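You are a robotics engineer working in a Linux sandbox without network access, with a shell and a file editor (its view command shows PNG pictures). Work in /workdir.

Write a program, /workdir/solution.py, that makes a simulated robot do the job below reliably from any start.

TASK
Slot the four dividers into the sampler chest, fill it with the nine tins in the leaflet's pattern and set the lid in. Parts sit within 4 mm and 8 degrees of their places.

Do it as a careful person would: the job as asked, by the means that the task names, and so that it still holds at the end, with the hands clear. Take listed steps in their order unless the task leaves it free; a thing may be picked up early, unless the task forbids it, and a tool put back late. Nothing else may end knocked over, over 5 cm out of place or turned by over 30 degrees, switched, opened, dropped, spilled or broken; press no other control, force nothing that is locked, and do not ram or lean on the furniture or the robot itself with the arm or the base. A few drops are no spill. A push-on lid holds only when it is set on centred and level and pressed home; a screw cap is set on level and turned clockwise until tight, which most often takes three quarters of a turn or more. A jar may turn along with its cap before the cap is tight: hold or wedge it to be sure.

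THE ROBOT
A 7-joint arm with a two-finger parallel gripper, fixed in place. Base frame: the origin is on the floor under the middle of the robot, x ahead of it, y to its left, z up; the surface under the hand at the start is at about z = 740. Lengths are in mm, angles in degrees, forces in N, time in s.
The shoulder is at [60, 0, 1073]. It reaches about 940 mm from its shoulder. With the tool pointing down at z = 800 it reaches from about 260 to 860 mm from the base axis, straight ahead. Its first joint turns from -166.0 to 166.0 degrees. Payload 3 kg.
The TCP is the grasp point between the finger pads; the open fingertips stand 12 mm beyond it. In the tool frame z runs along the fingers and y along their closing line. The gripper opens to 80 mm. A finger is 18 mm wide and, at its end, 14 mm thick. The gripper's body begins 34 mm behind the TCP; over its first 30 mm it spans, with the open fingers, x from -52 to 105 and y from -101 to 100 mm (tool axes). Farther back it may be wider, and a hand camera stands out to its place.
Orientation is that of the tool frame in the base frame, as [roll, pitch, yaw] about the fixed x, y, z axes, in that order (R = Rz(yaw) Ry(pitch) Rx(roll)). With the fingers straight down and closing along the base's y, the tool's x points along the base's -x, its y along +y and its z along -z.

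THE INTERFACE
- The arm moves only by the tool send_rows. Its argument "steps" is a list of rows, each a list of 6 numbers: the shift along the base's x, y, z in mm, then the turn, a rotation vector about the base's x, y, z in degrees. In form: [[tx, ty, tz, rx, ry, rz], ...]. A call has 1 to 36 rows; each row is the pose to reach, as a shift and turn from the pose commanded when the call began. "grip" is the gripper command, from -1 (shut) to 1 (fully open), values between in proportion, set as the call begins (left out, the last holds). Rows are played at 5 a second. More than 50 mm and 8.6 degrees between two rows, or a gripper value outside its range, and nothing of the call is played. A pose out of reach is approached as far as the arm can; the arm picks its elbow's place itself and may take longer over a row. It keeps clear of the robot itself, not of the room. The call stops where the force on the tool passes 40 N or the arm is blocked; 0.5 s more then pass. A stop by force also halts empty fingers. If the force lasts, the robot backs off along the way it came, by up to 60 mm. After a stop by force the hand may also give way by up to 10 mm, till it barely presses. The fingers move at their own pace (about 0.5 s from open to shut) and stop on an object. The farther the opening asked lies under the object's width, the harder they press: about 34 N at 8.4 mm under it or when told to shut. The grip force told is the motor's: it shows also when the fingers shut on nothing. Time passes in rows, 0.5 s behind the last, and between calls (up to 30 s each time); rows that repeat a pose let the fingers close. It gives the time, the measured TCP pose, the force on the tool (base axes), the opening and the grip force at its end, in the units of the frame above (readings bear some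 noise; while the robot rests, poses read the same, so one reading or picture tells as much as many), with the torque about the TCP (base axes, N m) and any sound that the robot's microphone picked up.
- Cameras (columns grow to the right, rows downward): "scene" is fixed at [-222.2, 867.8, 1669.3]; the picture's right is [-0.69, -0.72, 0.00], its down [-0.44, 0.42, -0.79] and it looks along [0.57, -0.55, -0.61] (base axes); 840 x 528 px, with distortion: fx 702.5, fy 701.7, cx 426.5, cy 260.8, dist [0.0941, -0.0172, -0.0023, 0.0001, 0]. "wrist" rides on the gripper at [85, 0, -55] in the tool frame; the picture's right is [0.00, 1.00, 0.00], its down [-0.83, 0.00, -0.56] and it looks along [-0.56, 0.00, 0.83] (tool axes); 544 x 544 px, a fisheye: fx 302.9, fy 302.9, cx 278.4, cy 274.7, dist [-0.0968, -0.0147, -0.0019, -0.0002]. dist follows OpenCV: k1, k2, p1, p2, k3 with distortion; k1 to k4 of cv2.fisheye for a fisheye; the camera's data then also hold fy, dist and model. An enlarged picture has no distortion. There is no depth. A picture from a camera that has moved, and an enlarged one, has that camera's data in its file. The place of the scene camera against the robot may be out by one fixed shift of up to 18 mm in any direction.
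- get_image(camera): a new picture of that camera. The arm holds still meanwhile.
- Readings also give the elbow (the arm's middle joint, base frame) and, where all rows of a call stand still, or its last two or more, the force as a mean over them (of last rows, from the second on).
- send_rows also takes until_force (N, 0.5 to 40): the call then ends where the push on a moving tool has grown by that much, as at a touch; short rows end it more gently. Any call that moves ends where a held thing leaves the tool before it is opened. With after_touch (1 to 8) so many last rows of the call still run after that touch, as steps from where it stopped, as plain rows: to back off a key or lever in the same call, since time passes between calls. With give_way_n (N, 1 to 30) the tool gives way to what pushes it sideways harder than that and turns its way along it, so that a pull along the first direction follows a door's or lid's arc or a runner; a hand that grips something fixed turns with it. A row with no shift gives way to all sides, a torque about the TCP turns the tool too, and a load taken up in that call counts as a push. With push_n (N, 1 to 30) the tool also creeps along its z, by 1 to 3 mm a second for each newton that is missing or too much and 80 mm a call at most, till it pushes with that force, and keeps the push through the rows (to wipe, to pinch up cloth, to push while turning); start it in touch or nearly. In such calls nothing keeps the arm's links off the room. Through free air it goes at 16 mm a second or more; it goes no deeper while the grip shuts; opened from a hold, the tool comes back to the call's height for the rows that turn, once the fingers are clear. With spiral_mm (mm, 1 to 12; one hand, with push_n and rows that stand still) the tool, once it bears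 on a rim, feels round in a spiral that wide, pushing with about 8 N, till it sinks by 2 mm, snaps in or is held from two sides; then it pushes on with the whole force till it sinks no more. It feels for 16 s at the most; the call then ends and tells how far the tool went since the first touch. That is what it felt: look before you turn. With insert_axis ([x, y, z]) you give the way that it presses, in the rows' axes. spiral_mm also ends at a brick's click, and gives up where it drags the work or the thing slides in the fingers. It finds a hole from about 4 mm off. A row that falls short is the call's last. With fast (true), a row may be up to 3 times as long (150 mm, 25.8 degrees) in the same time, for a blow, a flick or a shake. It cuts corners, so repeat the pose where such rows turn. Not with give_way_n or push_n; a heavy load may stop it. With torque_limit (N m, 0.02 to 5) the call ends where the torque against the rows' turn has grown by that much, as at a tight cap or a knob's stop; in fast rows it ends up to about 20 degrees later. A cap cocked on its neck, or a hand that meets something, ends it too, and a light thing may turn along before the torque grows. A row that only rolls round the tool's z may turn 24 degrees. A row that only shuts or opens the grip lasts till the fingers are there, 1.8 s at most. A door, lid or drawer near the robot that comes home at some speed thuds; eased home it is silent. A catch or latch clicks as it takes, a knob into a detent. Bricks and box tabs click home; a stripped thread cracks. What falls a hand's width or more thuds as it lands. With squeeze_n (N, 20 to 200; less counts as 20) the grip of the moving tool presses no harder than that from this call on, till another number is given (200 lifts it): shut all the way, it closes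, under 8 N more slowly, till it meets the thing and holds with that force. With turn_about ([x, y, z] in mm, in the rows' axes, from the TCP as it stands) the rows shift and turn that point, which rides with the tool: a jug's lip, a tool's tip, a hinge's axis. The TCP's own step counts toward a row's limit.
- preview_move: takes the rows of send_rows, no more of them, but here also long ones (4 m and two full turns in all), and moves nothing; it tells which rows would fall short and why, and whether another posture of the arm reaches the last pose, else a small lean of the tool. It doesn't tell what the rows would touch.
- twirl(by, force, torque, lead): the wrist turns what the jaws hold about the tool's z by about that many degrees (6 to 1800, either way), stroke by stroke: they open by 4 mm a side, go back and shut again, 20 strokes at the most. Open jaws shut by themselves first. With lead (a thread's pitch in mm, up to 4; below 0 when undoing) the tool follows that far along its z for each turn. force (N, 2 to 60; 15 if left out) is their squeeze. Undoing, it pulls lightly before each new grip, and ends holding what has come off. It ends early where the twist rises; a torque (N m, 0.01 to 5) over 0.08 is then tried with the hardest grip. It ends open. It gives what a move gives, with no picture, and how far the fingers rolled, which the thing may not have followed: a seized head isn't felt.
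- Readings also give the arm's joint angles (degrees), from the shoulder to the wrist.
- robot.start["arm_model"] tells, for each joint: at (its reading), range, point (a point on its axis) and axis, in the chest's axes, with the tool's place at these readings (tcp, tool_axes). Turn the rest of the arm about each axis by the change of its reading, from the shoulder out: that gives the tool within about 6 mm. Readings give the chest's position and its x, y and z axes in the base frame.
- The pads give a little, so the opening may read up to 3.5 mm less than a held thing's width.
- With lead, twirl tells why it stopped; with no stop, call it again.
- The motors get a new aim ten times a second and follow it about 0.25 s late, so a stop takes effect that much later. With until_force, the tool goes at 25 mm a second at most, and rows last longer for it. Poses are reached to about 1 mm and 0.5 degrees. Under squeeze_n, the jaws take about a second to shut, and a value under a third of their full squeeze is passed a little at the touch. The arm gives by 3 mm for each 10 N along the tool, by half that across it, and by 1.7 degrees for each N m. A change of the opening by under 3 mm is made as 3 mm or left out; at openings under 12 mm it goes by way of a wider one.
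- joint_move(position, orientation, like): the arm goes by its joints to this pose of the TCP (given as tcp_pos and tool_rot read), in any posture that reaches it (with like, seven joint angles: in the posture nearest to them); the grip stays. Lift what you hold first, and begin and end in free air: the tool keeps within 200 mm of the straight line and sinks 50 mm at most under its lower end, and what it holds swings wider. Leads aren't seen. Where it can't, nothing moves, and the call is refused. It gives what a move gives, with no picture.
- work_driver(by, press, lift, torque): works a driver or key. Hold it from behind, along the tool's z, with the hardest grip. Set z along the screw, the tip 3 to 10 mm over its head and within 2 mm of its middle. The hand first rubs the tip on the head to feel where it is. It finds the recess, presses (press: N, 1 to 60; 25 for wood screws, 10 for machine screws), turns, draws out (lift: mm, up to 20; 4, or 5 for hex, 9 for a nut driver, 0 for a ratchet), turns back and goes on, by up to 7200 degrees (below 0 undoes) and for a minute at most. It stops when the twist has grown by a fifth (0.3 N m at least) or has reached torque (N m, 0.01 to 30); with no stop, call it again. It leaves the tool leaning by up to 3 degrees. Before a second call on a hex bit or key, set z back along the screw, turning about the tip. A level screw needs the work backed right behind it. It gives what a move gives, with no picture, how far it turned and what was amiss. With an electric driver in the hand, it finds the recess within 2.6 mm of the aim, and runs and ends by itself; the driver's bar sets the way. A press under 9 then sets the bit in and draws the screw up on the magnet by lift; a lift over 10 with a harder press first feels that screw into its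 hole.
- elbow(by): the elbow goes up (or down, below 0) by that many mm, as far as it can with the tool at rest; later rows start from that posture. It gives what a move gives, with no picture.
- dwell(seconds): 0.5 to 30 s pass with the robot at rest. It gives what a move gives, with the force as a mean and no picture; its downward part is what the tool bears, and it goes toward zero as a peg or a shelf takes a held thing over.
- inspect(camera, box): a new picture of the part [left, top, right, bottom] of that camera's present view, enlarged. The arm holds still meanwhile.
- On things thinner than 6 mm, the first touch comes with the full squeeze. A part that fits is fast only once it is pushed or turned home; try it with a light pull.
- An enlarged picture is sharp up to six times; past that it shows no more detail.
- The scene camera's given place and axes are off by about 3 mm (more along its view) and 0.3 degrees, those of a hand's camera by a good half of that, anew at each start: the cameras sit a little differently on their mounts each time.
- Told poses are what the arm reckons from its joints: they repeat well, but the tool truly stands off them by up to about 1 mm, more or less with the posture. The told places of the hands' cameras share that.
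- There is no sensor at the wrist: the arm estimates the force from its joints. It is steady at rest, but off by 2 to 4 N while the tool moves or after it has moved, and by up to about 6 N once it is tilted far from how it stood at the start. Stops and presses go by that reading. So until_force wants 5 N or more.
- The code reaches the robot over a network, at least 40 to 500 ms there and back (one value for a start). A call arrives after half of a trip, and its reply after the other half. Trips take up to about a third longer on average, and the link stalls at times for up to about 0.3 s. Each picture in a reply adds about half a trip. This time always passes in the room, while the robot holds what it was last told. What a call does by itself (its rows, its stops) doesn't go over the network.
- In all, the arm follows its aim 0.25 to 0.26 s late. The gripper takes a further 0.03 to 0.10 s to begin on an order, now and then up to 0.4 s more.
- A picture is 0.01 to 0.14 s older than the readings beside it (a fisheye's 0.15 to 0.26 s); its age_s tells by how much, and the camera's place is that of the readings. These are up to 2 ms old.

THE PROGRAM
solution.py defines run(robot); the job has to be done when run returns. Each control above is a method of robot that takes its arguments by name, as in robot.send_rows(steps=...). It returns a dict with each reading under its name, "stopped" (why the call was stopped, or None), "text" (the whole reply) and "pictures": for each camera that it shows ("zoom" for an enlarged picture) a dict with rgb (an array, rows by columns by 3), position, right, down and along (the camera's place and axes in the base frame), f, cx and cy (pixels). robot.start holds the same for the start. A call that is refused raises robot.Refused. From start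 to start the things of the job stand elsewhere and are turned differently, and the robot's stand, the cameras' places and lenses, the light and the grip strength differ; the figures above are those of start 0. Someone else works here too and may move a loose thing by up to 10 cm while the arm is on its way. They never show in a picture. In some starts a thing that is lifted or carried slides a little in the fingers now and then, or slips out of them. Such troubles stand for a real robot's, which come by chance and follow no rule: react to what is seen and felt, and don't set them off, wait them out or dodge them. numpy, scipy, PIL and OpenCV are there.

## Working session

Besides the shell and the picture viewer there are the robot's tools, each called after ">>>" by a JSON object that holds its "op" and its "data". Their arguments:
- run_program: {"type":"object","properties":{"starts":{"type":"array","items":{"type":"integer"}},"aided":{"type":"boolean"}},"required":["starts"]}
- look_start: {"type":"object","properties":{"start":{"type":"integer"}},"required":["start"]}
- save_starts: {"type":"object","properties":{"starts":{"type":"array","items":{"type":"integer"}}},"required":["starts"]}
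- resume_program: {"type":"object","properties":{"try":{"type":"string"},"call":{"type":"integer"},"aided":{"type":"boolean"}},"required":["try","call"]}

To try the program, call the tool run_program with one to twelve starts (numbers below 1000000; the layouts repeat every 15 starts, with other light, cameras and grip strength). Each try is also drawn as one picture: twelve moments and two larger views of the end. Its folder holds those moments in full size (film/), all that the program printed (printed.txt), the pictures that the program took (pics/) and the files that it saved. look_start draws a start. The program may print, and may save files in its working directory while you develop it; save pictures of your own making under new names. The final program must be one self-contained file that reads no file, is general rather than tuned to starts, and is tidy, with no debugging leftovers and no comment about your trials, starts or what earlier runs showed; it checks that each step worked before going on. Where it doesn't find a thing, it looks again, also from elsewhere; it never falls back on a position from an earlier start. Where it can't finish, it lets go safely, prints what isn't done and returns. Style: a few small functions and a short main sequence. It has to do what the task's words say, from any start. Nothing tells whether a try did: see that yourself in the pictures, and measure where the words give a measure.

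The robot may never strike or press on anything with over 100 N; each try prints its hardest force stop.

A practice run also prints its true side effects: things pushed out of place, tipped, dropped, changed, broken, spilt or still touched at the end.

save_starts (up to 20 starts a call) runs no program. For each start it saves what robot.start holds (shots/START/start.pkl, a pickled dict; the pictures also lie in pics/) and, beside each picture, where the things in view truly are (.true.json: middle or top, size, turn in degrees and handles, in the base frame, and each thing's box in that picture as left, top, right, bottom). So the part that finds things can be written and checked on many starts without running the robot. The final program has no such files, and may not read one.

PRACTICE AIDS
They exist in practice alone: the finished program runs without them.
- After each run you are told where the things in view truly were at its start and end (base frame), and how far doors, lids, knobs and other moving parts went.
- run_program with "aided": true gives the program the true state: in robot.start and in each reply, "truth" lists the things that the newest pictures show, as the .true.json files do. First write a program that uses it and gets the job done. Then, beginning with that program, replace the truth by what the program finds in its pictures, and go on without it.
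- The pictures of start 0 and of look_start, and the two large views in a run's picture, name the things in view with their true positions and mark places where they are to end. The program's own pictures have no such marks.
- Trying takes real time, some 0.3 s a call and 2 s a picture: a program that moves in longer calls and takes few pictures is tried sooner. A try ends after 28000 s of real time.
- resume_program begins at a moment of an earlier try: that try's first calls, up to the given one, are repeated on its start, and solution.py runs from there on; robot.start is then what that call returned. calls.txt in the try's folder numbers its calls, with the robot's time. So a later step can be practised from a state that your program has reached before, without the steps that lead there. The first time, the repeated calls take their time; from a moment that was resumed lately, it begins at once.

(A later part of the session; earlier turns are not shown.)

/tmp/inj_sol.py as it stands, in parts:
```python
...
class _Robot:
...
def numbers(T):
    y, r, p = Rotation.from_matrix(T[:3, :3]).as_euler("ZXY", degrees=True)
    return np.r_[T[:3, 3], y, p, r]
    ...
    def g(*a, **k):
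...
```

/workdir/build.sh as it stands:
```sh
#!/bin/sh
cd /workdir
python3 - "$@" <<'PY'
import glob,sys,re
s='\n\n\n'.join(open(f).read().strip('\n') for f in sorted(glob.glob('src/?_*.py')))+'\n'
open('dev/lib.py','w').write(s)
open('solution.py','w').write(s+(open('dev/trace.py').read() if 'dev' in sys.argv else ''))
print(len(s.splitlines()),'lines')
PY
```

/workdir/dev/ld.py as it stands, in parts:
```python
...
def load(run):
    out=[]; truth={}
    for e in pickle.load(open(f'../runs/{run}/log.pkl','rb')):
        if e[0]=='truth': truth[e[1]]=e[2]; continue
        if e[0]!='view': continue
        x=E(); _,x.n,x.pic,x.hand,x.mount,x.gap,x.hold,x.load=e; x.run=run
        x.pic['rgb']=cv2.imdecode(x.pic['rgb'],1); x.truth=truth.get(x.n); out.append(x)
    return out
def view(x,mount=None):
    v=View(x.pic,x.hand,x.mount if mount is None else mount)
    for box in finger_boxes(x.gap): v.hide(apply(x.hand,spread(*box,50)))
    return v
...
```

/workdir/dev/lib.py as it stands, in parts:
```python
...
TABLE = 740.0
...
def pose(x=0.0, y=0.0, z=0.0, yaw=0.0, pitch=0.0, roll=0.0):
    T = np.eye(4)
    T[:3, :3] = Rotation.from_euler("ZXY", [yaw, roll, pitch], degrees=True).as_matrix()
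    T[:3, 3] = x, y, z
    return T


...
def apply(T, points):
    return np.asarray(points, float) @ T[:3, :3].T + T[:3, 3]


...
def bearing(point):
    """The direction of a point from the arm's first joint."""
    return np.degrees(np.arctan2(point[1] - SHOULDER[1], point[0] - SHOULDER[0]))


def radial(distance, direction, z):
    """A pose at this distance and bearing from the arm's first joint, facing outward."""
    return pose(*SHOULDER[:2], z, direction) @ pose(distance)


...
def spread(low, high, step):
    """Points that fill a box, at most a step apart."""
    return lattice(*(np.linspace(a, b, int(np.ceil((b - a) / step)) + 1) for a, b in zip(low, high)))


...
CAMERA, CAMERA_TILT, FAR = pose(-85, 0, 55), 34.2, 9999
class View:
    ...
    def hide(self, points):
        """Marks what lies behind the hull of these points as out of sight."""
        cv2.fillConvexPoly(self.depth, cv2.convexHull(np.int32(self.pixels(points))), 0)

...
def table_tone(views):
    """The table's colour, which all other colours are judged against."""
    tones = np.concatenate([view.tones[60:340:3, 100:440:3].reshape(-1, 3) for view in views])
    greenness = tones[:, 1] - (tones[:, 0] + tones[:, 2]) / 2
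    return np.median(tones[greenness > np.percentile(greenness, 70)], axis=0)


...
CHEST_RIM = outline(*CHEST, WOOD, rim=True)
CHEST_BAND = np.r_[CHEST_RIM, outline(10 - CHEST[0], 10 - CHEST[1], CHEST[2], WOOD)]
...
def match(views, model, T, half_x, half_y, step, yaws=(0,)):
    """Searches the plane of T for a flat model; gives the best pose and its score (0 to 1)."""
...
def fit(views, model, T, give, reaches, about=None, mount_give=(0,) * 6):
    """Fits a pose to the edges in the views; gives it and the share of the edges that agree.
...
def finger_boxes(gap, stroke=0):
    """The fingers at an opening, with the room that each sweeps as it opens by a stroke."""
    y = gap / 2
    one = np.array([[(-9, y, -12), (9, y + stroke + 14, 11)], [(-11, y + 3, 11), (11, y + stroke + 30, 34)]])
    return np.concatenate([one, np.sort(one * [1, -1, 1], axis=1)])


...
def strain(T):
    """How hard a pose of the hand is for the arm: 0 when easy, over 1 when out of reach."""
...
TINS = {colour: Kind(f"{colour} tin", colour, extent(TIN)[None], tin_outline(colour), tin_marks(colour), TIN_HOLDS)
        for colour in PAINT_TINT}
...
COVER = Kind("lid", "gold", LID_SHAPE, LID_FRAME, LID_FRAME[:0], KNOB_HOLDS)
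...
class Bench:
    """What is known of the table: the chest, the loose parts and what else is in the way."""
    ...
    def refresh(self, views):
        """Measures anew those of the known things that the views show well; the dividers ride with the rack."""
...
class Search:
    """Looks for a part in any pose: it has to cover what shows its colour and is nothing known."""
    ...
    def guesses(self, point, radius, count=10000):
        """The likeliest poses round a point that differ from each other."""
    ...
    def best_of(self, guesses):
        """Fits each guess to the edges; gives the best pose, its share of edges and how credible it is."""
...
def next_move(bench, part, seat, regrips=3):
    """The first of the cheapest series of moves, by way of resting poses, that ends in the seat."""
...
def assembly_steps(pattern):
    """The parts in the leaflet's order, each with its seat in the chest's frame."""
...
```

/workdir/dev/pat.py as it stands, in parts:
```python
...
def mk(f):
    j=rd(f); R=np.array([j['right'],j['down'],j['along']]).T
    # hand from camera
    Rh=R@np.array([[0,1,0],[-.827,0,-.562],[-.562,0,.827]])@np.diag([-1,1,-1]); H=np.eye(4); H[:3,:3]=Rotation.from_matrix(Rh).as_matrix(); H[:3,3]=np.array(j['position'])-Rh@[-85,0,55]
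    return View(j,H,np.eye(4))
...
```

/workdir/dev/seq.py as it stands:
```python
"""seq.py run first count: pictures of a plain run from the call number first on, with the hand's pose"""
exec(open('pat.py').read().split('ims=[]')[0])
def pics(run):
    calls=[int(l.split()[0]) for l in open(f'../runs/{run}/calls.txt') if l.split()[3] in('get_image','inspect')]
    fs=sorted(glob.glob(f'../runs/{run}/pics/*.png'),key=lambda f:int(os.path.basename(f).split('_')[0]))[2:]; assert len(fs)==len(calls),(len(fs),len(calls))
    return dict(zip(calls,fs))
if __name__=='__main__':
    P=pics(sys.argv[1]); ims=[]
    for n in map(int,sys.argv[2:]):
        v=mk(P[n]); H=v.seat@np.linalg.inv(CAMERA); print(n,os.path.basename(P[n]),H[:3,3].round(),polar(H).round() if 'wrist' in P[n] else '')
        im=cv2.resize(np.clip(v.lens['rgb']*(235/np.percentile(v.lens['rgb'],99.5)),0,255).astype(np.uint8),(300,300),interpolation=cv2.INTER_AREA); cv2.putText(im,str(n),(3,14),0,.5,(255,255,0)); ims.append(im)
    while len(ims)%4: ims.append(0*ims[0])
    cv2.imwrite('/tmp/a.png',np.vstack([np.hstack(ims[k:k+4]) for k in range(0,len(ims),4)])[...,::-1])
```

View /tmp/b.png

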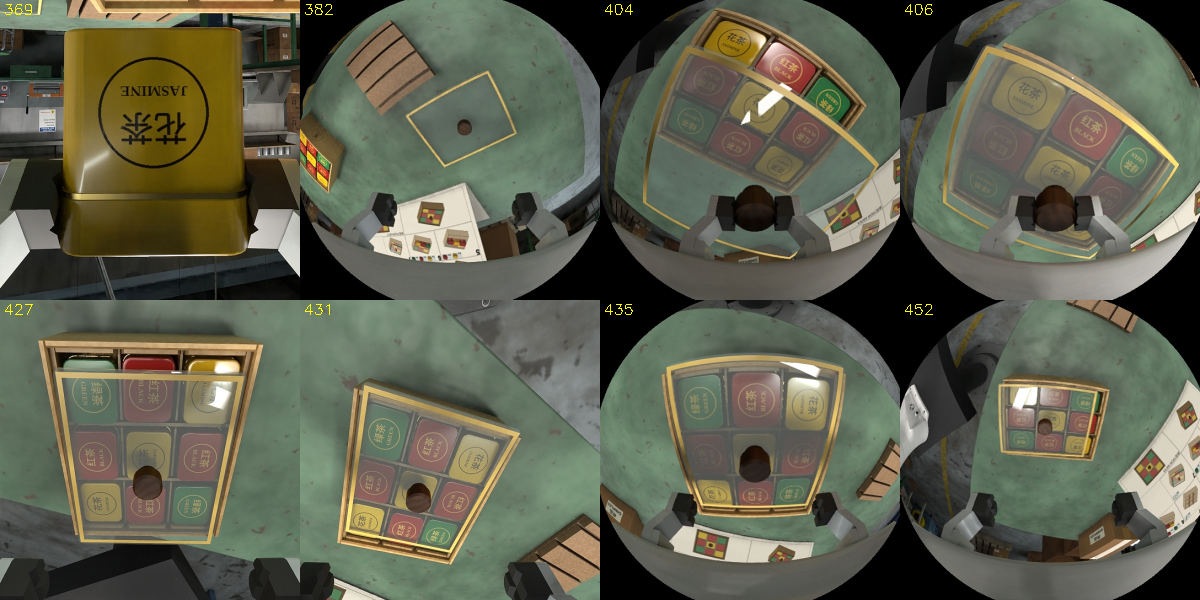

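```bash
cd /workdir/dev; cat > ch.py <<'EOF'
exec(open('seq.py').read().split("if __name__")[0])
P=pics('025_start2008'); g=pose(220,411,740,62)
for n in [k for k in P if 'wrist' in P[k] and (300<k<426)]:
    v=mk(P[n]); H=v.seat@np.linalg.inv(CAMERA)
    if np.linalg.norm(H[:2,3]-g[:2,3])>90: continue
    T,s=match([v],CHEST_BAND,g,30,30,1,range(-6,7)); F,sh=fit([v],CHEST_RIM,T,(3,3,1,2,0,0),(3,2,1)); G,sg=fit([v],CHEST_RIM,g,(3,3,1,2,0,0),(3,2,1))
    print(n,'match',round(s,2),numbers(F)[:4].round(1),round(sh,2),'| from old',numbers(G)[:4].round(1),round(sg,2))
EOF
python3 ch.py; cat > ../solution.py <<'EOF'
def run(robot):
    print(robot.start["text"][:900])
EOF
```

```text
301 match 0.72 [218.2 409.4 740.3  61.3] 0.77 | from old [218.2 409.5 740.2  61.3] 0.76
303 match 0.7 [219.  409.3 740.5  61.6] 0.82 | from old [219.  409.3 740.5  61.6] 0.82
305 match 0.71 [219.7 410.4 740.7  61.2] 0.83 | from old [219.8 410.5 740.7  61.3] 0.84
321 match 0.74 [217.3 418.2 740.2  62. ] 0.88 | from old [219.1 409.2 739.9  61.9] 0.19
323 match 0.7 [217.4 416.8 740.2  61.9] 0.81 | from old [221.8 414.3 739.8  61.7] 0.36
367 match 0.7 [218.5 416.8 739.8  62. ] 0.76 | from old [218.  412.  739.7  63.3] 0.15
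404 match 0.65 [217.2 418.5 740.   62.2] 0.69 | from old [220.  411.  740.1  62.2] 0.27
406 match 0.49 [215.6 406.5 739.7  63.9] 0.53 | from old [218.2 411.6 739.7  63.9] 0.36
419 match 0.57 [217.9 414.6 738.3  63.6] 0.8 | from old [218.8 414.3 738.1  63.2] 0.73
421 match 0.5 [220.1 421.4 739.9  63.3] 0.89 | from old [220.3 408.8 739.7  61.8] 0.42
423 match 0.65 [221.4 421.7 740.3  63.2] 0.76 | from old [221.9 411.4 739.8  61.1] 0.34
425 match 0.53 [221.7 422.1 740.4  63.2] 0.71 | from old [221.  408.1 740.2  61.8] 0.49
```

>>> {"op": "resume_program", "data": {"try": "025_start2008", "call": 378, "aided": true}}

```text
start 2008: the program ran to its end; ended at 715 s after 0 calls; force stops 0; side effects: none; picture: runs/027_start2008/film.png
truly, at the start (base frame, mm): sampler chest middle [220.0, 410.0, 776.0], turned -118.0 degrees; long divider middle [2.0, 655.0, 774.0], turned -45.0 degrees; short divider middle [-54.0, 599.0, 774.0], turned -45.0 degrees; long divider middle [31.0, 684.0, 774.0], turned -45.0 degrees; short divider middle [-26.0, 627.0, 774.0], turned -45.0 degrees; sampler tin middle [663.0, 294.0, 769.0], turned -33.0 degrees; sampler tin middle [24.0, 497.0, 769.0], turned 47.0 degrees; sampler tin middle [293.0, 573.0, 769.0], turned -108.0 degrees; sampler tin middle [460.0, 136.0, 769.0], turned 89.0 degrees; sampler tin middle [551.0, 431.0, 769.0], turned 140.0 degrees; sampler tin middle [369.0, 265.0, 769.0], turned -129.0 degrees; sampler tin middle [591.0, 214.0, 769.0], turned 178.0 degrees; sampler tin middle [432.0, 338.0, 769.0], turned 176.0 degrees; sampler tin middle [438.0, 476.0, 769.0], turned -64.0 degrees; chest lid middle [79.0, 806.0, 755.0], turned 133.0 degrees; divider stand middle [-12.0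, 641.0, 751.0], turned -45.0 degrees
truly, at the end (base frame, mm): sampler chest middle [218.0, 419.0, 776.0], turned -118.0 degrees; long divider middle [239.0, 408.0, 771.0], turned -118.0 degrees; short divider middle [231.0, 444.0, 771.0], turned -28.0 degrees; long divider middle [197.0, 430.0, 771.0], turned -118.0 degrees; short divider middle [205.0, 394.0, 771.0], turned -28.0 degrees; sampler tin middle [217.0, 418.0, 774.0], turned 62.0 degrees; sampler tin middle [175.0, 440.0, 774.0], turned 62.0 degrees; sampler tin middle [232.0, 346.0, 774.0], turned -118.0 degrees; sampler tin middle [189.0, 369.0, 774.0], turned -118.0 degrees; sampler tin middle [151.0, 392.0, 774.0], turned 63.0 degrees; sampler tin middle [259.0, 395.0, 774.0], turned -118.0 degrees; sampler tin middle [203.0, 488.0, 774.0], turned -118.0 degrees; sampler tin middle [244.0, 470.0, 774.0], turned -118.0 degrees; sampler tin middle [286.0, 446.0, 774.0], turned -118.0 degrees; chest lid middle [79.0, 806.0, 755.0], turned 133.0 degrees; leaflet middle [432.0, 752.0, 873.0], turned -49.0 degrees
time: 714.5
tcp_pos: [282.5, 458.0, 863.6]
tool_rot: [180.0, 0.2, -24.0]
wrist_force: [0.7, -0.2, -0.1]
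torque: [0.04, -0.1, -0.08]
finger_gap: 80.0
gripper_force: 0.1
joint angles: [163.6, -91.7, -89.8, 128.8, -91.1, 91.1, -43.7]
elbow: [385.9, -10.0, 1064.2]
out of reach, approached as far as the arm can: row 1 (row 1: joint 1 at its end (1 is at the shoulder); short by 13.0 mm and 4.0 degrees)
joints allow a turn about the tool's z of: [160.0, -160.0]
chest position: [0.1, -0.1, 1073.0]
chest axes: [[1.0, 0.0, 0.0], [0.0, 1.0, 0.0], [0.0, 0.0, 1.0]]
```

```bash
cd /workdir; ./build.sh
```

```text
1370 lines
```

```bash
cd /workdir/dev; md5sum ../solution.py; cat > l8.py <<'EOF'
exec(open('seq.py').read().split("if __name__")[0])
import lib
P=pics('025_start2008'); raw=lambda n:mk(P[n])
vs=[raw(n) for n in sorted(P)[4:8]]; c0,_=fit(vs,CHEST_RIM,match(vs,CHEST_BAND,pose(220,410,740,62),20,20,1)[0],(5,5,0,3,0,0),(8,5,3,1.5,1),mount_give=(2,2,2,.1,.1,.1)); MOUNT=vs[0].mount
def V(n,gap=80):
    v=raw(n); v.mount=MOUNT; H=v.seat@np.linalg.inv(CAMERA)
    for box in finger_boxes(gap): v.hide(apply(H,spread(*box,50)))
    return v
def bench(chest):
    b=Bench([V(n) for n in sorted(P)[:4]],radial(640,bearing([400,480]),TABLE)); b.chest=chest; b.placed=assembly_steps(b.pattern)[:13]
    b.parts=[p for p in b.parts if p.kind is COVER]; return b
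if __name__=='__main__':
    print('mount',numbers(MOUNT))
    b=bench(pose(218,418,740,62)); b.parts[0].lost=True; b.refresh([V(n) for n in (382,384,386,388)]); print('after refresh',numbers(b.chest))
    for g in (b.chest,pose(218,411.4,740,62)):
        T,s=fit([V(404,24)],CHEST_RIM,g,(3,3,1,2,0,0),(3,2,1)); print('404 fit',numbers(T),s)
    T,s=match([V(404,24)],CHEST_BAND,g,30,30,1,range(-6,7)); T,s=fit([V(404,24)],CHEST_RIM,T,(3,3,1,2,0,0),(3,2,1)); print('404 match+fit',numbers(T),s)
    true=pose(216,411,810,63)
    T,s=match([V(435)],COVER.top,true,25,15,.5,range(-12,13)); print('locate 435',numbers(T),s); T,s=fit([V(435)],COVER.top,T,(2,2,1,3,0,0),(2,1.5)); print(numbers(T),s)
    for ns in ((419,421,423,425),(427,429,431,433),(443,445,447,449),(452,454,456,458),(460,462,464,466)):
        b.chest=pose(221,422,740,63); views=[V(n) for n in ns]; b.refresh(views); S=Search(views,COVER,b,table_tone([V(n) for n in (419,421,423,425)]))
        T,sh,cr=S.best_of([true]); print(ns,'chest',numbers(b.chest)[:4],'true guess',numbers(T),round(sh,2),round(cr,2),end=' ')
        T,sh,cr=S.best_of(S.guesses(true[:3,3],170)+[b.chest@pose(z=66)]); print('search',numbers(T).round(),round(sh,2),round(cr,2))
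EOF
python3 l8.py
```

```text
f35a088702fe005a059da465d8619a62  ../solution.py
mount [ 0.96 -0.62 -0.34 -0.01  0.   -0.05]
after refresh [218.02 412.1  740.    62.45   0.     0.  ]
404 fit [215.88 413.28 739.93  62.2    0.     0.  ] 0.5207373271889401
404 fit [215.77 413.06 739.91  62.21   0.     0.  ] 0.5161290322580645
404 match+fit [218.18 417.72 739.69  62.16   0.     0.  ] 0.6869158878504673
locate 435 [222.24 424.98 810.    62.     0.     0.  ] 0.43272125720977783
[222.47 424.84 810.14  61.72   0.     0.  ] 0.44148936170212766
(419, 421, 423, 425) chest [220.86 422.13 740.    63.28] true guess [214.39 410.83 809.35  62.92   2.78   0.12] 0.9 0.11 search [170. 227. 809.  24. 163. -11.] 0.0 0.1
(427, 429, 431, 433) chest [220.73 422.06 740.    63.47] true guess [214.36 410.85 809.77  63.14   2.73  -0.08] 0.95 0.37 search [197. 253. 868. -26.  94.  61.] 0.61 0.13
(443, 445, 447, 449) chest [221.   422.23 740.    63.24] true guess [215.28 409.97 809.18  63.23   2.77   0.05] 0.89 0.14 search [ 312.  257.  822.  101. -180.    0.] 0.0 0.1
(452, 454, 456, 458) chest [220.93 421.79 740.    63.28] true guess [215.16 409.47 808.82  63.19   2.67  -0.01] 0.92 -0.13 search [ 203.  316.  885.  -42. -177.  -79.] 0.0 0.1
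(460, 462, 464, 466) chest [220.98 421.93 740.    63.3 ] true guess [214.94 409.55 809.    63.21   2.61  -0.14] 0.82 -0.56 search [222. 424. 807.  63.   3.  -1.] 0.59 -1.64
```

```bash
cd /workdir/dev; cat > nb.py <<'EOF'
from ld import *
import lib
L=load('021_start133'); b=Bench([view(x) for x in L[:4]],radial(640,bearing(L[1].hand[:3,3])+11,TABLE)); steps=assembly_steps(b.pattern)
p=min((p for p in b.parts if p.kind in TINS.values()),key=lambda p:np.linalg.norm(p.pose[:2,3]-[369,265]))
for r in (270,285,300,320,340,360):
    out=[]
    for yaw in range(0,180,20):
        p.pose=radial(r,40,TABLE)@pose(yaw=yaw); m=next_move(b,p,steps[11][1],1); out.append(f'{m.cost:.0f}'+(f'/{strain(m.entry):.1f}' if m.hold else ''))
    print(r,*out)
EOF
python3 nb.py; python3 - <<'EOF'
import glob,re,numpy as np
out=[]
for f in sorted(glob.glob('../runs/0[12]*/trace.txt')):
    s=open(f).read()
    for m in re.finditer(r'lower_into \[ *-?0\. +-?0\. +66\..*?    hold \[ *(\S+) +(\S+) +(\S+).*?until_force[^\n]*?-> \[([^\]]*)\][^\n]*\n([^\n]*)',s,re.S):
        out.append((round(float(m[4].split(',')[2])-806-float(m[3]),1),'P' if 'spiral' in m[5] else ''))
print(len(out),*[f'{a}{b}' for a,b in sorted(out)])
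EOF
```

```text
270 7/0.7 4/0.8 4/0.5 3/0.2 3/0.0 5/0.7 3/0.5 4/0.5 4/0.4
285 7/0.7 4/0.6 3/0.3 3/0.0 3/0.2 5/0.5 3/0.7 3/0.4 3/0.2
300 5/0.1 4/0.6 3/0.1 3/0.1 3/0.0 6/0.7 4/0.5 3/0.3 3/0.4
320 3/0.1 3/0.4 3/0.2 2/0.2 2/0.1 5/0.8 3/0.4 3/0.4 3/0.2
340 2/0.2 3/0.4 3/0.3 2/0.0 2/0.3 3/0.3 3/0.4 3/0.4 2/0.3
360 2/0.0 3/0.4 3/0.6 2/0.1 2/0.5 2/0.0 3/0.4 3/0.6 2/0.5
47 -1.3 -1.2 -0.8 -0.7 -0.7 -0.7 -0.7 -0.6 -0.6 -0.6 -0.6 -0.6 -0.5 -0.5 -0.5 -0.5 -0.5 -0.4 -0.4 -0.4 -0.4 -0.3 -0.3 -0.3 -0.3 -0.3 -0.3 -0.2 -0.2 -0.2 -0.1 -0.1 -0.1 -0.1 -0.1 -0.1 0.0 -0.0 -0.0 0.1 0.1 0.1 0.2 0.3 0.4 3.4P 5.9P
```

```bash
cd /workdir; wc -l src/*.py; cat src/a_geometry.py src/b_vision.py
```

```text
  141 src/a_geometry.py
  287 src/b_vision.py
  160 src/c_arm.py
  298 src/d_bench.py
  476 src/e_steps.py
 1362 total
"""Assembles the tea sampler chest: four dividers, nine tins in the leaflet's pattern, the lid.

Poses are 4x4 matrices in the base frame (mm, degrees). A part's frame lies in the middle of its
foot, x along its length and z up. The hand's frame lies at the TCP, with z back along the
fingers, y along their closing line and x pointing away from the hand camera.
Shapes are arrays of boxes, each given by its lowest and its highest corner.
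"""
import contextlib
import itertools
from dataclasses import dataclass, field

import cv2
import numpy as np
from scipy import fft, ndimage, spatial
from scipy.spatial.transform import Rotation

TABLE = 740.0
SHOULDER = np.array([60.0, 0.0, 1073.0])

CHEST = (184.3, 154.3, 72.0)
CHEST_WALL, CHEST_FLOOR, CHEST_LEDGE = 5.0, 5.0, 66.0
CELL_PITCH = (56.5, 46.5)
TIN = (50.0, 40.0, 58.0)
LONG, SHORT = (173.0, 3.0, 52.0), (143.0, 3.0, 52.0)
RACK, RACK_FLOOR = (120.0, 150.0, 22.0), 8.0
LID, KNOB = (173.0, 143.0, 4.0), (25.0, 25.0, 30.0)
SHEET, SHEET_LEAN = (423.0, 303.0), 30.0

CHANCE = np.random.default_rng(0)


class Mishap(Exception):
    """A step did not go as planned; the text says what was seen or felt."""


# ---------------------------------------------------------------- poses and shapes

def pose(x=0.0, y=0.0, z=0.0, yaw=0.0, pitch=0.0, roll=0.0):
    T = np.eye(4)
    T[:3, :3] = Rotation.from_euler("ZXY", [yaw, roll, pitch], degrees=True).as_matrix()
    T[:3, 3] = x, y, z
    return T


def pivoted(turns, pivots, places):
    """Many poses: each has its turn and brings its pivot point to its place."""
    poses = np.tile(np.eye(4), (len(turns), 1, 1))
    poses[:, :3, :3], poses[:, :3, 3] = turns.as_matrix(), places - turns.apply(pivots)
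    return poses


def apply(T, points):
    return np.asarray(points, float) @ T[:3, :3].T + T[:3, 3]


def between(A, B):
    """Pose B as seen from pose A."""
    return np.linalg.inv(A) @ B


def shifted(T, x=0.0, y=0.0, z=0.0):
    return T + np.outer((x, y, z, 0), (0, 0, 0, 1))


def blend(A, B, share):
    """The pose this share of the straight way from A to B."""
    D = between(A, B)
    D[:3, :3] = Rotation.from_rotvec(Rotation.from_matrix(D[:3, :3]).as_rotvec() * share).as_matrix()
    D[:3, 3] *= share
    return A @ D


def apart(A, B):
    """Distance and angle between two poses."""
    D = between(A, B)
    return np.linalg.norm(D[:3, 3]), np.degrees(Rotation.from_matrix(D[:3, :3]).magnitude())


def near(A, B, distance, angle):
    return bool(np.all(np.less(apart(A, B), (distance, angle))))


def heading(T):
    return np.degrees(np.arctan2(T[1, 0], T[0, 0]))


def upright(T):
    return T[2, 2] > 0.997


def bearing(point):
    """The direction of a point from the arm's first joint."""
    return np.degrees(np.arctan2(point[1] - SHOULDER[1], point[0] - SHOULDER[0]))


def radial(distance, direction, z):
    """A pose at this distance and bearing from the arm's first joint, facing outward."""
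    return pose(*SHOULDER[:2], z, direction) @ pose(distance)


def lattice(xs, ys, zs):
    return np.stack(np.meshgrid(xs, ys, zs, indexing="ij"), -1).reshape(-1, 3).astype(float)


def spread(low, high, step):
    """Points that fill a box, at most a step apart."""
    return lattice(*(np.linspace(a, b, int(np.ceil((b - a) / step)) + 1) for a, b in zip(low, high)))


def extent(size, margin=0.0):
    """The box of a part in its own frame."""
    x, y = size[0] / 2 + margin, size[1] / 2 + margin
    return np.array([(-x, -y, 0), (x, y, size[2])])


def gaps(T, shape, points):
    """How far each point lies outside a shape that stands at T."""
    local = T[:3, :3].T @ (np.reshape(points, (-1, 3)) - T[:3, 3]).T
    outside = local - np.clip(local, shape[:, 0, :, None], shape[:, 1, :, None])
    return np.sqrt((outside ** 2).sum(1).min(0))


def lowest(T, shape):
    """The height of a shape's lowest corner."""
    return T[2, 3] + (shape * T[2, :3]).min(1).sum(1).min()


def above(T, shape, height):
    """T moved up or down until the shape's lowest corner is at this height."""
    return shifted(T, z=height - lowest(T, shape))


def upper_side(T, shape):
    """Points on those faces of a shape that look upward."""
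    points = apply(T, np.concatenate([spread(*box, 9) for box in shape]))
    return points[gaps(T, shape, points + [0, 0, 1]) > 0.3]


def clearance(T, shape, obstacles):
    """Least distance from a shape to the obstacle points and to the table."""
    return gaps(T, shape, obstacles).min(initial=lowest(T, shape) - TABLE)
# ---------------------------------------------------------------- pictures

CAMERA, CAMERA_TILT, FAR = pose(-85, 0, 55), 34.2, 9999


class View:
    """A picture of the hand camera.

    mount corrects the camera's told seat on the hand; depth tells how far each pixel sees freely.
    """

    def __init__(self, picture, hand, mount):
        self.lens, self.mount, self.seat = picture, mount, hand @ CAMERA
        axes = np.array([picture["right"], picture["down"], picture["along"]]).T
        told = pose(*picture["position"])
        told[:3, :3] = Rotation.from_matrix(axes).as_matrix()
        self.optics = between(self.seat, told)
        self.tones = np.log(picture["rgb"].astype(np.float32) + 8)
        self.depth = np.zeros(self.tones.shape[:2], np.float32)
        self.depth[2:-2, 2:-2] = FAR

    def pixels(self, points):
        q = apply(np.linalg.inv(self.seat @ self.mount @ self.optics), points)
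        xy = q[..., :2] / np.maximum(q[..., 2:], 1e-3)
        if self.lens.get("model") == "fisheye":
            r = np.sqrt(xy[..., :1] ** 2 + xy[..., 1:] ** 2 + 1e-12)
            angle = np.arctan(r)
            xy = xy * angle * np.polyval([*self.lens["dist"][::-1], 1], angle ** 2) / r
        return np.clip(xy * self.lens["f"] + [self.lens["cx"] - 0.5, self.lens["cy"] - 0.5], -FAR, FAR)

    def hide(self, points):
        """Marks what lies behind the hull of these points as out of sight."""
        cv2.fillConvexPoly(self.depth, cv2.convexHull(np.int32(self.pixels(points))), 0)

    def cells(self, points):
        column, row = np.moveaxis(np.int32(self.pixels(points)).clip(0, len(self.depth) - 1), -1, 0)
        return row, column

    def distances(self, points):
        """For each pixel, the distance to a solid given as close-set points."""
        points, distances = points[self.sees(points)], np.full_like(self.depth, FAR)
        np.minimum.at(distances, self.cells(points), np.linalg.norm(points - self.seat[:3, 3], axis=1))
        return ndimage.minimum_filter(distances, int(self.lens["f"] / 100) * 2 + 1)

    def sees(self, points):
        """Which points lie in the picture, inside the lens circle and behind nothing known."""
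        local = apply(np.linalg.inv(self.seat @ pose(pitch=-CAMERA_TILT)), points)
        x, y, z = np.moveaxis(local, -1, 0)
        unhidden = np.linalg.norm(local, axis=-1) < self.depth[self.cells(points)]
        return unhidden & (np.hypot(x, y) < -1.7 * z) & (x < -0.85 * z)

    def shows(self, model):
        """Which samples of an edge model are in sight and turned to the camera."""
        sight = self.seat[:3, 3] - model[..., POINT, :]
        front, beyond = ((model[..., face, :] * sight).sum(-1) for face in (FACE, BEYOND))
        return (front > 0.25 * np.linalg.norm(sight, axis=-1)) & (beyond <= 0) & self.sees(model[..., POINT, :])

    def sample(self, points, image=None):
        """Logarithmic RGB, or an image of the same size, at a two-dimensional array of points."""
        image, uv = self.tones if image is None else image, np.float32(self.pixels(points))
        return cv2.remap(image, uv, None, cv2.INTER_LINEAR, borderMode=cv2.BORDER_REPLICATE)


def raster(T, half_x, half_y, step):
    """A grid of points in the plane of T."""
    x, y = np.meshgrid(np.arange(-half_x, half_x, step), np.arange(-half_y, half_y, step))
    return apply(T, np.stack([x, y, 0 * x], -1))


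def table_tone(views):
    """The table's colour, which all other colours are judged against."""
    tones = np.concatenate([view.tones[60:340:3, 100:440:3].reshape(-1, 3) for view in views])
    greenness = tones[:, 1] - (tones[:, 0] + tones[:, 2]) / 2
    return np.median(tones[greenness > np.percentile(greenness, 70)], axis=0)


def has_colour(tones, table, colour):
    """Which logarithmic RGB tones have the named colour, judged against the table's tone."""
    red, green, blue = np.moveaxis(tones - table, -1, 0)
    warm, cool = red - green, blue - green
    return {"red": (warm > 0.62) & (cool > 0.25 - 0.65 * warm),
            "yellow": (warm > 0.15) & (warm < 0.65) & (cool < -0.7),
            "green": (warm < -0.12) & (cool < -0.1),
            "brown": (warm > 0.3) & (cool < 0.02),
            "wood": (warm > 0.2) & (warm < 0.6) & (cool < -0.12) & (cool > -0.65),
            "gold": (warm > 0.15) & (warm < 0.6) & (cool < -0.15) & (green > 0.1),
            "table": (np.abs(warm) < 0.1) & (np.abs(cool) < 0.1),
            "white": (green > 0.3) & (warm > 0.08) & (cool > -0.05)}[colour]


def columns(views, points, colour, heights):
    """Over a raster: the share of views in which the column of these heights has the colour."""
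    table, votes, count = table_tone(views), 0, 0
    for view in views:
        layers = [points + [0, 0, height] for height in heights]
        hits = np.mean([has_colour(view.sample(layer), table, colour) for layer in layers], 0)
        seen = view.sees(layers[0]) & view.sees(layers[-1])
        votes, count = votes + seen * (hits > 0.7), count + seen
    return votes / np.maximum(count, 1)


# ---------------------------------------------------------------- edge models
# A model is an array of edge samples, each of five vectors: its point, the way across the edge,
# the normal of its face, that of the face beyond the edge (which has to be out of sight; zero for
# print), and the tint that falls off across the edge (zero where any change of colour counts).

POINT, ACROSS, FACE, BEYOND, TINT = range(5)
WOOD, PLY, GOLD = (1, 0, 0), (1.5, 0, -1), (1, 0.3, -0.6)
PAINT_TINT = {"red": (1, -1, 0), "green": (-1, 1, 0), "yellow": (1, 0, -1)}
PRINT_TINT = {"red": (0, 1, 0), "green": (1, 0, 0), "yellow": (-0.7, -0.7, 0)}


def moved(T, model):
    """The model at a pose, or at each of many poses."""
    placed = np.broadcast_to(model, T.shape[:-2] + model.shape).copy()
    placed[..., :TINT, :] = np.einsum("...ij,skj->...ski", T[..., :3, :3], model[:, :TINT], optimize=True)
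    placed[..., POINT, :] += T[..., None, :3, 3]
    return placed


def edge_pair(length, width, tint, step=3.0, rim=False):
    """Two edges along x, a width apart; the tint lies between them, or outside if width < 0."""
    return np.array([[(x, side * width / 2, 0), (0, side, 0), (0, 0, 1), (0, side * rim, 0), tint]
                     for side in (-1, 1) for x in np.linspace(-length / 2, length / 2, int(length / step) + 2)])


def outline(length, width, z, tint, step=3.0, rim=False):
    """The four edges of a rectangle at a height, without its corners."""
    sides = edge_pair(max(abs(length) - 10, 1), width, tint, step, rim)
    ends = edge_pair(max(abs(width) - 10, 1), length, tint, step, rim)
    return np.r_[moved(pose(z=z), sides), moved(pose(z=z, yaw=90), ends)]


def ring(radius, tint):
    dash = edge_pair(0, 0.95, tint)[::2]
    return np.concatenate([moved(pose(yaw=turn) @ pose(y=radius), dash) for turn in np.arange(0, 360, 7.5)])


def side_face(size, quarter):
    """The frame in the middle of a box's side: x along it, y up and z out of it."""
    return pose(yaw=90 * quarter) @ pose(0, -size[1 - quarter % 2] / 2, size[2] / 2, roll=90)


def tin_outline(colour):
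    size, paint = (48.4, 38.4, TIN[2]), PAINT_TINT[colour]
    end = outline(*size[:2], 0, paint, 1.5, rim=True)
    sides = [moved(side_face(size, quarter), outline(size[quarter % 2] - 1.5, size[2] - 1, 0, paint, 1.5, rim=True))
             for quarter in range(4)]
    return np.concatenate([moved(pose(z=size[2]), end), moved(pose(roll=180), end)] + sides)


def tin_marks(colour):
    """The rings printed on a tin's top and wide sides, and the seam of its cap."""
    ink, sides = PRINT_TINT[colour], [side_face(TIN, quarter) @ pose(z=-0.3) for quarter in range(4)]
    return np.concatenate([moved(pose(z=TIN[2]), ring(14.72, ink))]
                          + [moved(side @ pose(y=-6.8), ring(14.1, ink)) for side in sides[::2]]
                          + [moved(side @ pose(y=14), edge_pair(26, 1.3, ink, 1)) for side in sides])


def divider_outline(size):
    side = outline(size[0], size[2], 0, PLY, rim=True)
    return np.concatenate([moved(side_face(size, quarter), side) for quarter in (0, 2)])


def divider_marks(size, notch_x, notch_y):
    """A divider's four narrow faces, and the notches in its sides."""
    top = np.r_[edge_pair(size[0] - 10, size[1], WOOD), moved(pose(yaw=90), edge_pair(1, size[0], PLY, 0.2))]
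    foot, end = (edge_pair(length - 10, size[1], PLY, rim=True) for length in size[::2])
    notch = moved(pose(yaw=90), edge_pair(18, -3.6, WOOD, 1))
    return np.concatenate([moved(pose(z=size[2]), top), moved(pose(roll=180), foot)]
                          + [moved(side_face(size, quarter) @ pose(yaw=90), end) for quarter in (1, 3)]
                          + [moved(side_face(size, quarter) @ pose(x, notch_y), notch)
                             for quarter in (0, 2) for x in (-notch_x, notch_x)])


def ends_of(model):
    """The few samples that tell where a long, thin model lies along its x."""
    return model[np.abs(model[:, ACROSS, 0]) > 0.5]


CHEST_RIM = outline(*CHEST, WOOD, rim=True)
CHEST_BAND = np.r_[CHEST_RIM, outline(10 - CHEST[0], 10 - CHEST[1], CHEST[2], WOOD)]
RACK_RIM = outline(*RACK, (1, -1, 0), rim=True)
LID_FRAME = np.r_[outline(170.3, 140.3, LID[2], GOLD), outline(-160.6, -130.6, LID[2], GOLD)]
SHEET_FACE = pose(roll=90 - SHEET_LEAN) @ pose(y=SHEET[1] / 2)
SHEET_BORDER = moved(SHEET_FACE, outline(*SHEET, 0, (0.4, 0.2, 0.4), step=6))


# ---------------------------------------------------------------- matching and fitting

def slope_field(views, points, tint):
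    """Direction of the tint's fall over a raster as complex numbers, averaged over the views."""
    total, count = 0, 1e-3
    for view in views:
        tone = cv2.GaussianBlur(view.sample(points) @ np.float32(tint), (0, 0), 0.8)
        dy, dx = np.gradient(-tone)
        seen = ndimage.binary_erosion(view.sees(points), iterations=2)
        total = total + seen * (dx + 1j * dy) / (np.hypot(dx, dy) + 0.03)
        count = count + seen
    return total / np.maximum(count, 1)


def match(views, model, T, half_x, half_y, step, yaws=(0,)):
    """Searches the plane of T for a flat model; gives the best pose and its score (0 to 1)."""
    size = np.linalg.norm(model[:, POINT, :2], axis=1).max() + 2 * step
    points = raster(T @ pose(z=model[0, POINT, 2]), half_x + size, half_y + size, step)
    shape = [fft.next_fast_len(n) for n in points.shape[:2]]
    tints, kinds = np.unique(model[:, TINT], axis=0, return_inverse=True)
    fields = fft.fft2(np.complex64([slope_field(views, points, tint) for tint in tints]), shape)
    rim, best = int(size / step), (-1.0, T)
    for yaw in yaws:
        turned = moved(pose(yaw=yaw), model)
        cells = np.round(turned[:, POINT, 1::-1] / step).astype(int)
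        kernels = np.zeros_like(fields)
        np.add.at(kernels, (kinds.ravel(), *cells.T), turned[:, ACROSS] @ [1, 1j, 0])
        scores = fft.ifft2((fields * fft.fft2(kernels).conj()).sum(0)).real / len(model)
        scores = scores[rim:points.shape[0] - rim, rim:points.shape[1] - rim]
        row, column = np.unravel_index(scores.argmax(), scores.shape)
        if scores[row, column] > best[0]:
            x, y = apply(np.linalg.inv(T), points[row + rim, column + rim])[:2]
            best = float(scores[row, column]), T @ pose(x, y, 0, yaw)
    return best[1], best[0]


def fall(change, tints):
    """How much of a change of colour is a fall of the tints."""
    return np.where(tints.any(-1), -(change * tints).sum(-1), np.linalg.norm(change, axis=-1))


def find_edges(view, model, reach):
    """Looks across each edge sample; gives the offsets and strengths of the edges there."""
    offsets = np.linspace(-reach, reach, 41)
    points = model[:, None, POINT] + offsets[:, None] * model[:, None, ACROSS]
    pixel = np.linalg.norm(np.diff(view.pixels(points[:, 19:21]), axis=1), axis=-1)
    blur = np.clip(0.9 / (np.median(pixel) + 1e-9), 1, 5)
    change = ndimage.gaussian_filter1d(view.sample(points), blur, 1, order=1, mode="nearest")
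    slopes = fall(change, model[:, None, TINT])
    peak = (slopes * (1 - 0.3 * (offsets / reach) ** 2)).argmax(1).clip(1, 39)
    before, at, after = (slopes[np.arange(len(model)), peak + k] for k in (-1, 0, 1))
    fine = np.clip((after - before) / (4 * at - 2 * before - 2 * after + 1e-9), -1, 1)
    return offsets[peak] + fine * reach / 20, np.where((peak > 1) & (peak < 39), at * blur * 2.5, 0)


def edge_errors(view, model, T, reach):
    """Finds the model's edges; gives a function of the pose that tells how far off they lie."""
    placed = moved(T, model)
    shown = view.shows(placed)
    offset, strength = find_edges(view, placed, reach)
    found = shown & (strength > 0.04)
    across, along = placed[found, ACROSS], np.cross(placed[found, ACROSS], placed[found, FACE])
    point = placed[found, POINT] + offset[found, None] * across
    uv = view.pixels(point)
    normal = (view.pixels(point + 0.1 * along) - uv) @ [[0, 1], [-1, 0]]
    normal /= np.abs(((view.pixels(point + 0.1 * across) - uv) * normal).sum(1))[:, None] * 10 + 1e-9
    return lambda P: ((view.pixels(apply(P, model[found, POINT])) - uv) * normal).sum(1), shown.sum()


def fit(views, model, T, give, reaches, about=None, mount_give=(0,) * 6):
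    """Fits a pose to the edges in the views; gives it and the share of the edges that agree.

    give is how far each of the six pose numbers may plausibly be off, in the frame about.
    With mount_give the camera's seat on the hand is fitted as well.
    """
    about = T if about is None else about
    local, mount = between(about, T), views[0].mount
    scale = np.r_[give, mount_give]

    def posed(x):
        for view in views:
            view.mount = mount @ pose(*(x * scale)[6:])
        return about @ pose(*(x * scale)[:6]) @ local

    x, free = np.zeros(12), np.eye(12)[scale > 0]
    for reach in reaches:
        measures, shown = zip(*(edge_errors(view, model, posed(x), reach) for view in views))

        def errors(x):
            P = posed(x)
            return np.concatenate([measure(P) for measure in measures]) / reach

        for _ in range(4):
            error = errors(x)
            slopes = np.array([errors(x + 0.01 * step) - error for step in free]) / 0.01
            weighted = slopes / (1 + (5 * error) ** 2)
            x -= np.linalg.solve(weighted @ slopes.T + np.eye(len(free)), weighted @ error + free @ x) @ free
    agreeing = (np.abs(errors(x)) < 1 / 3).sum()
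    return posed(x), agreeing / max(sum(shown), 40)
```

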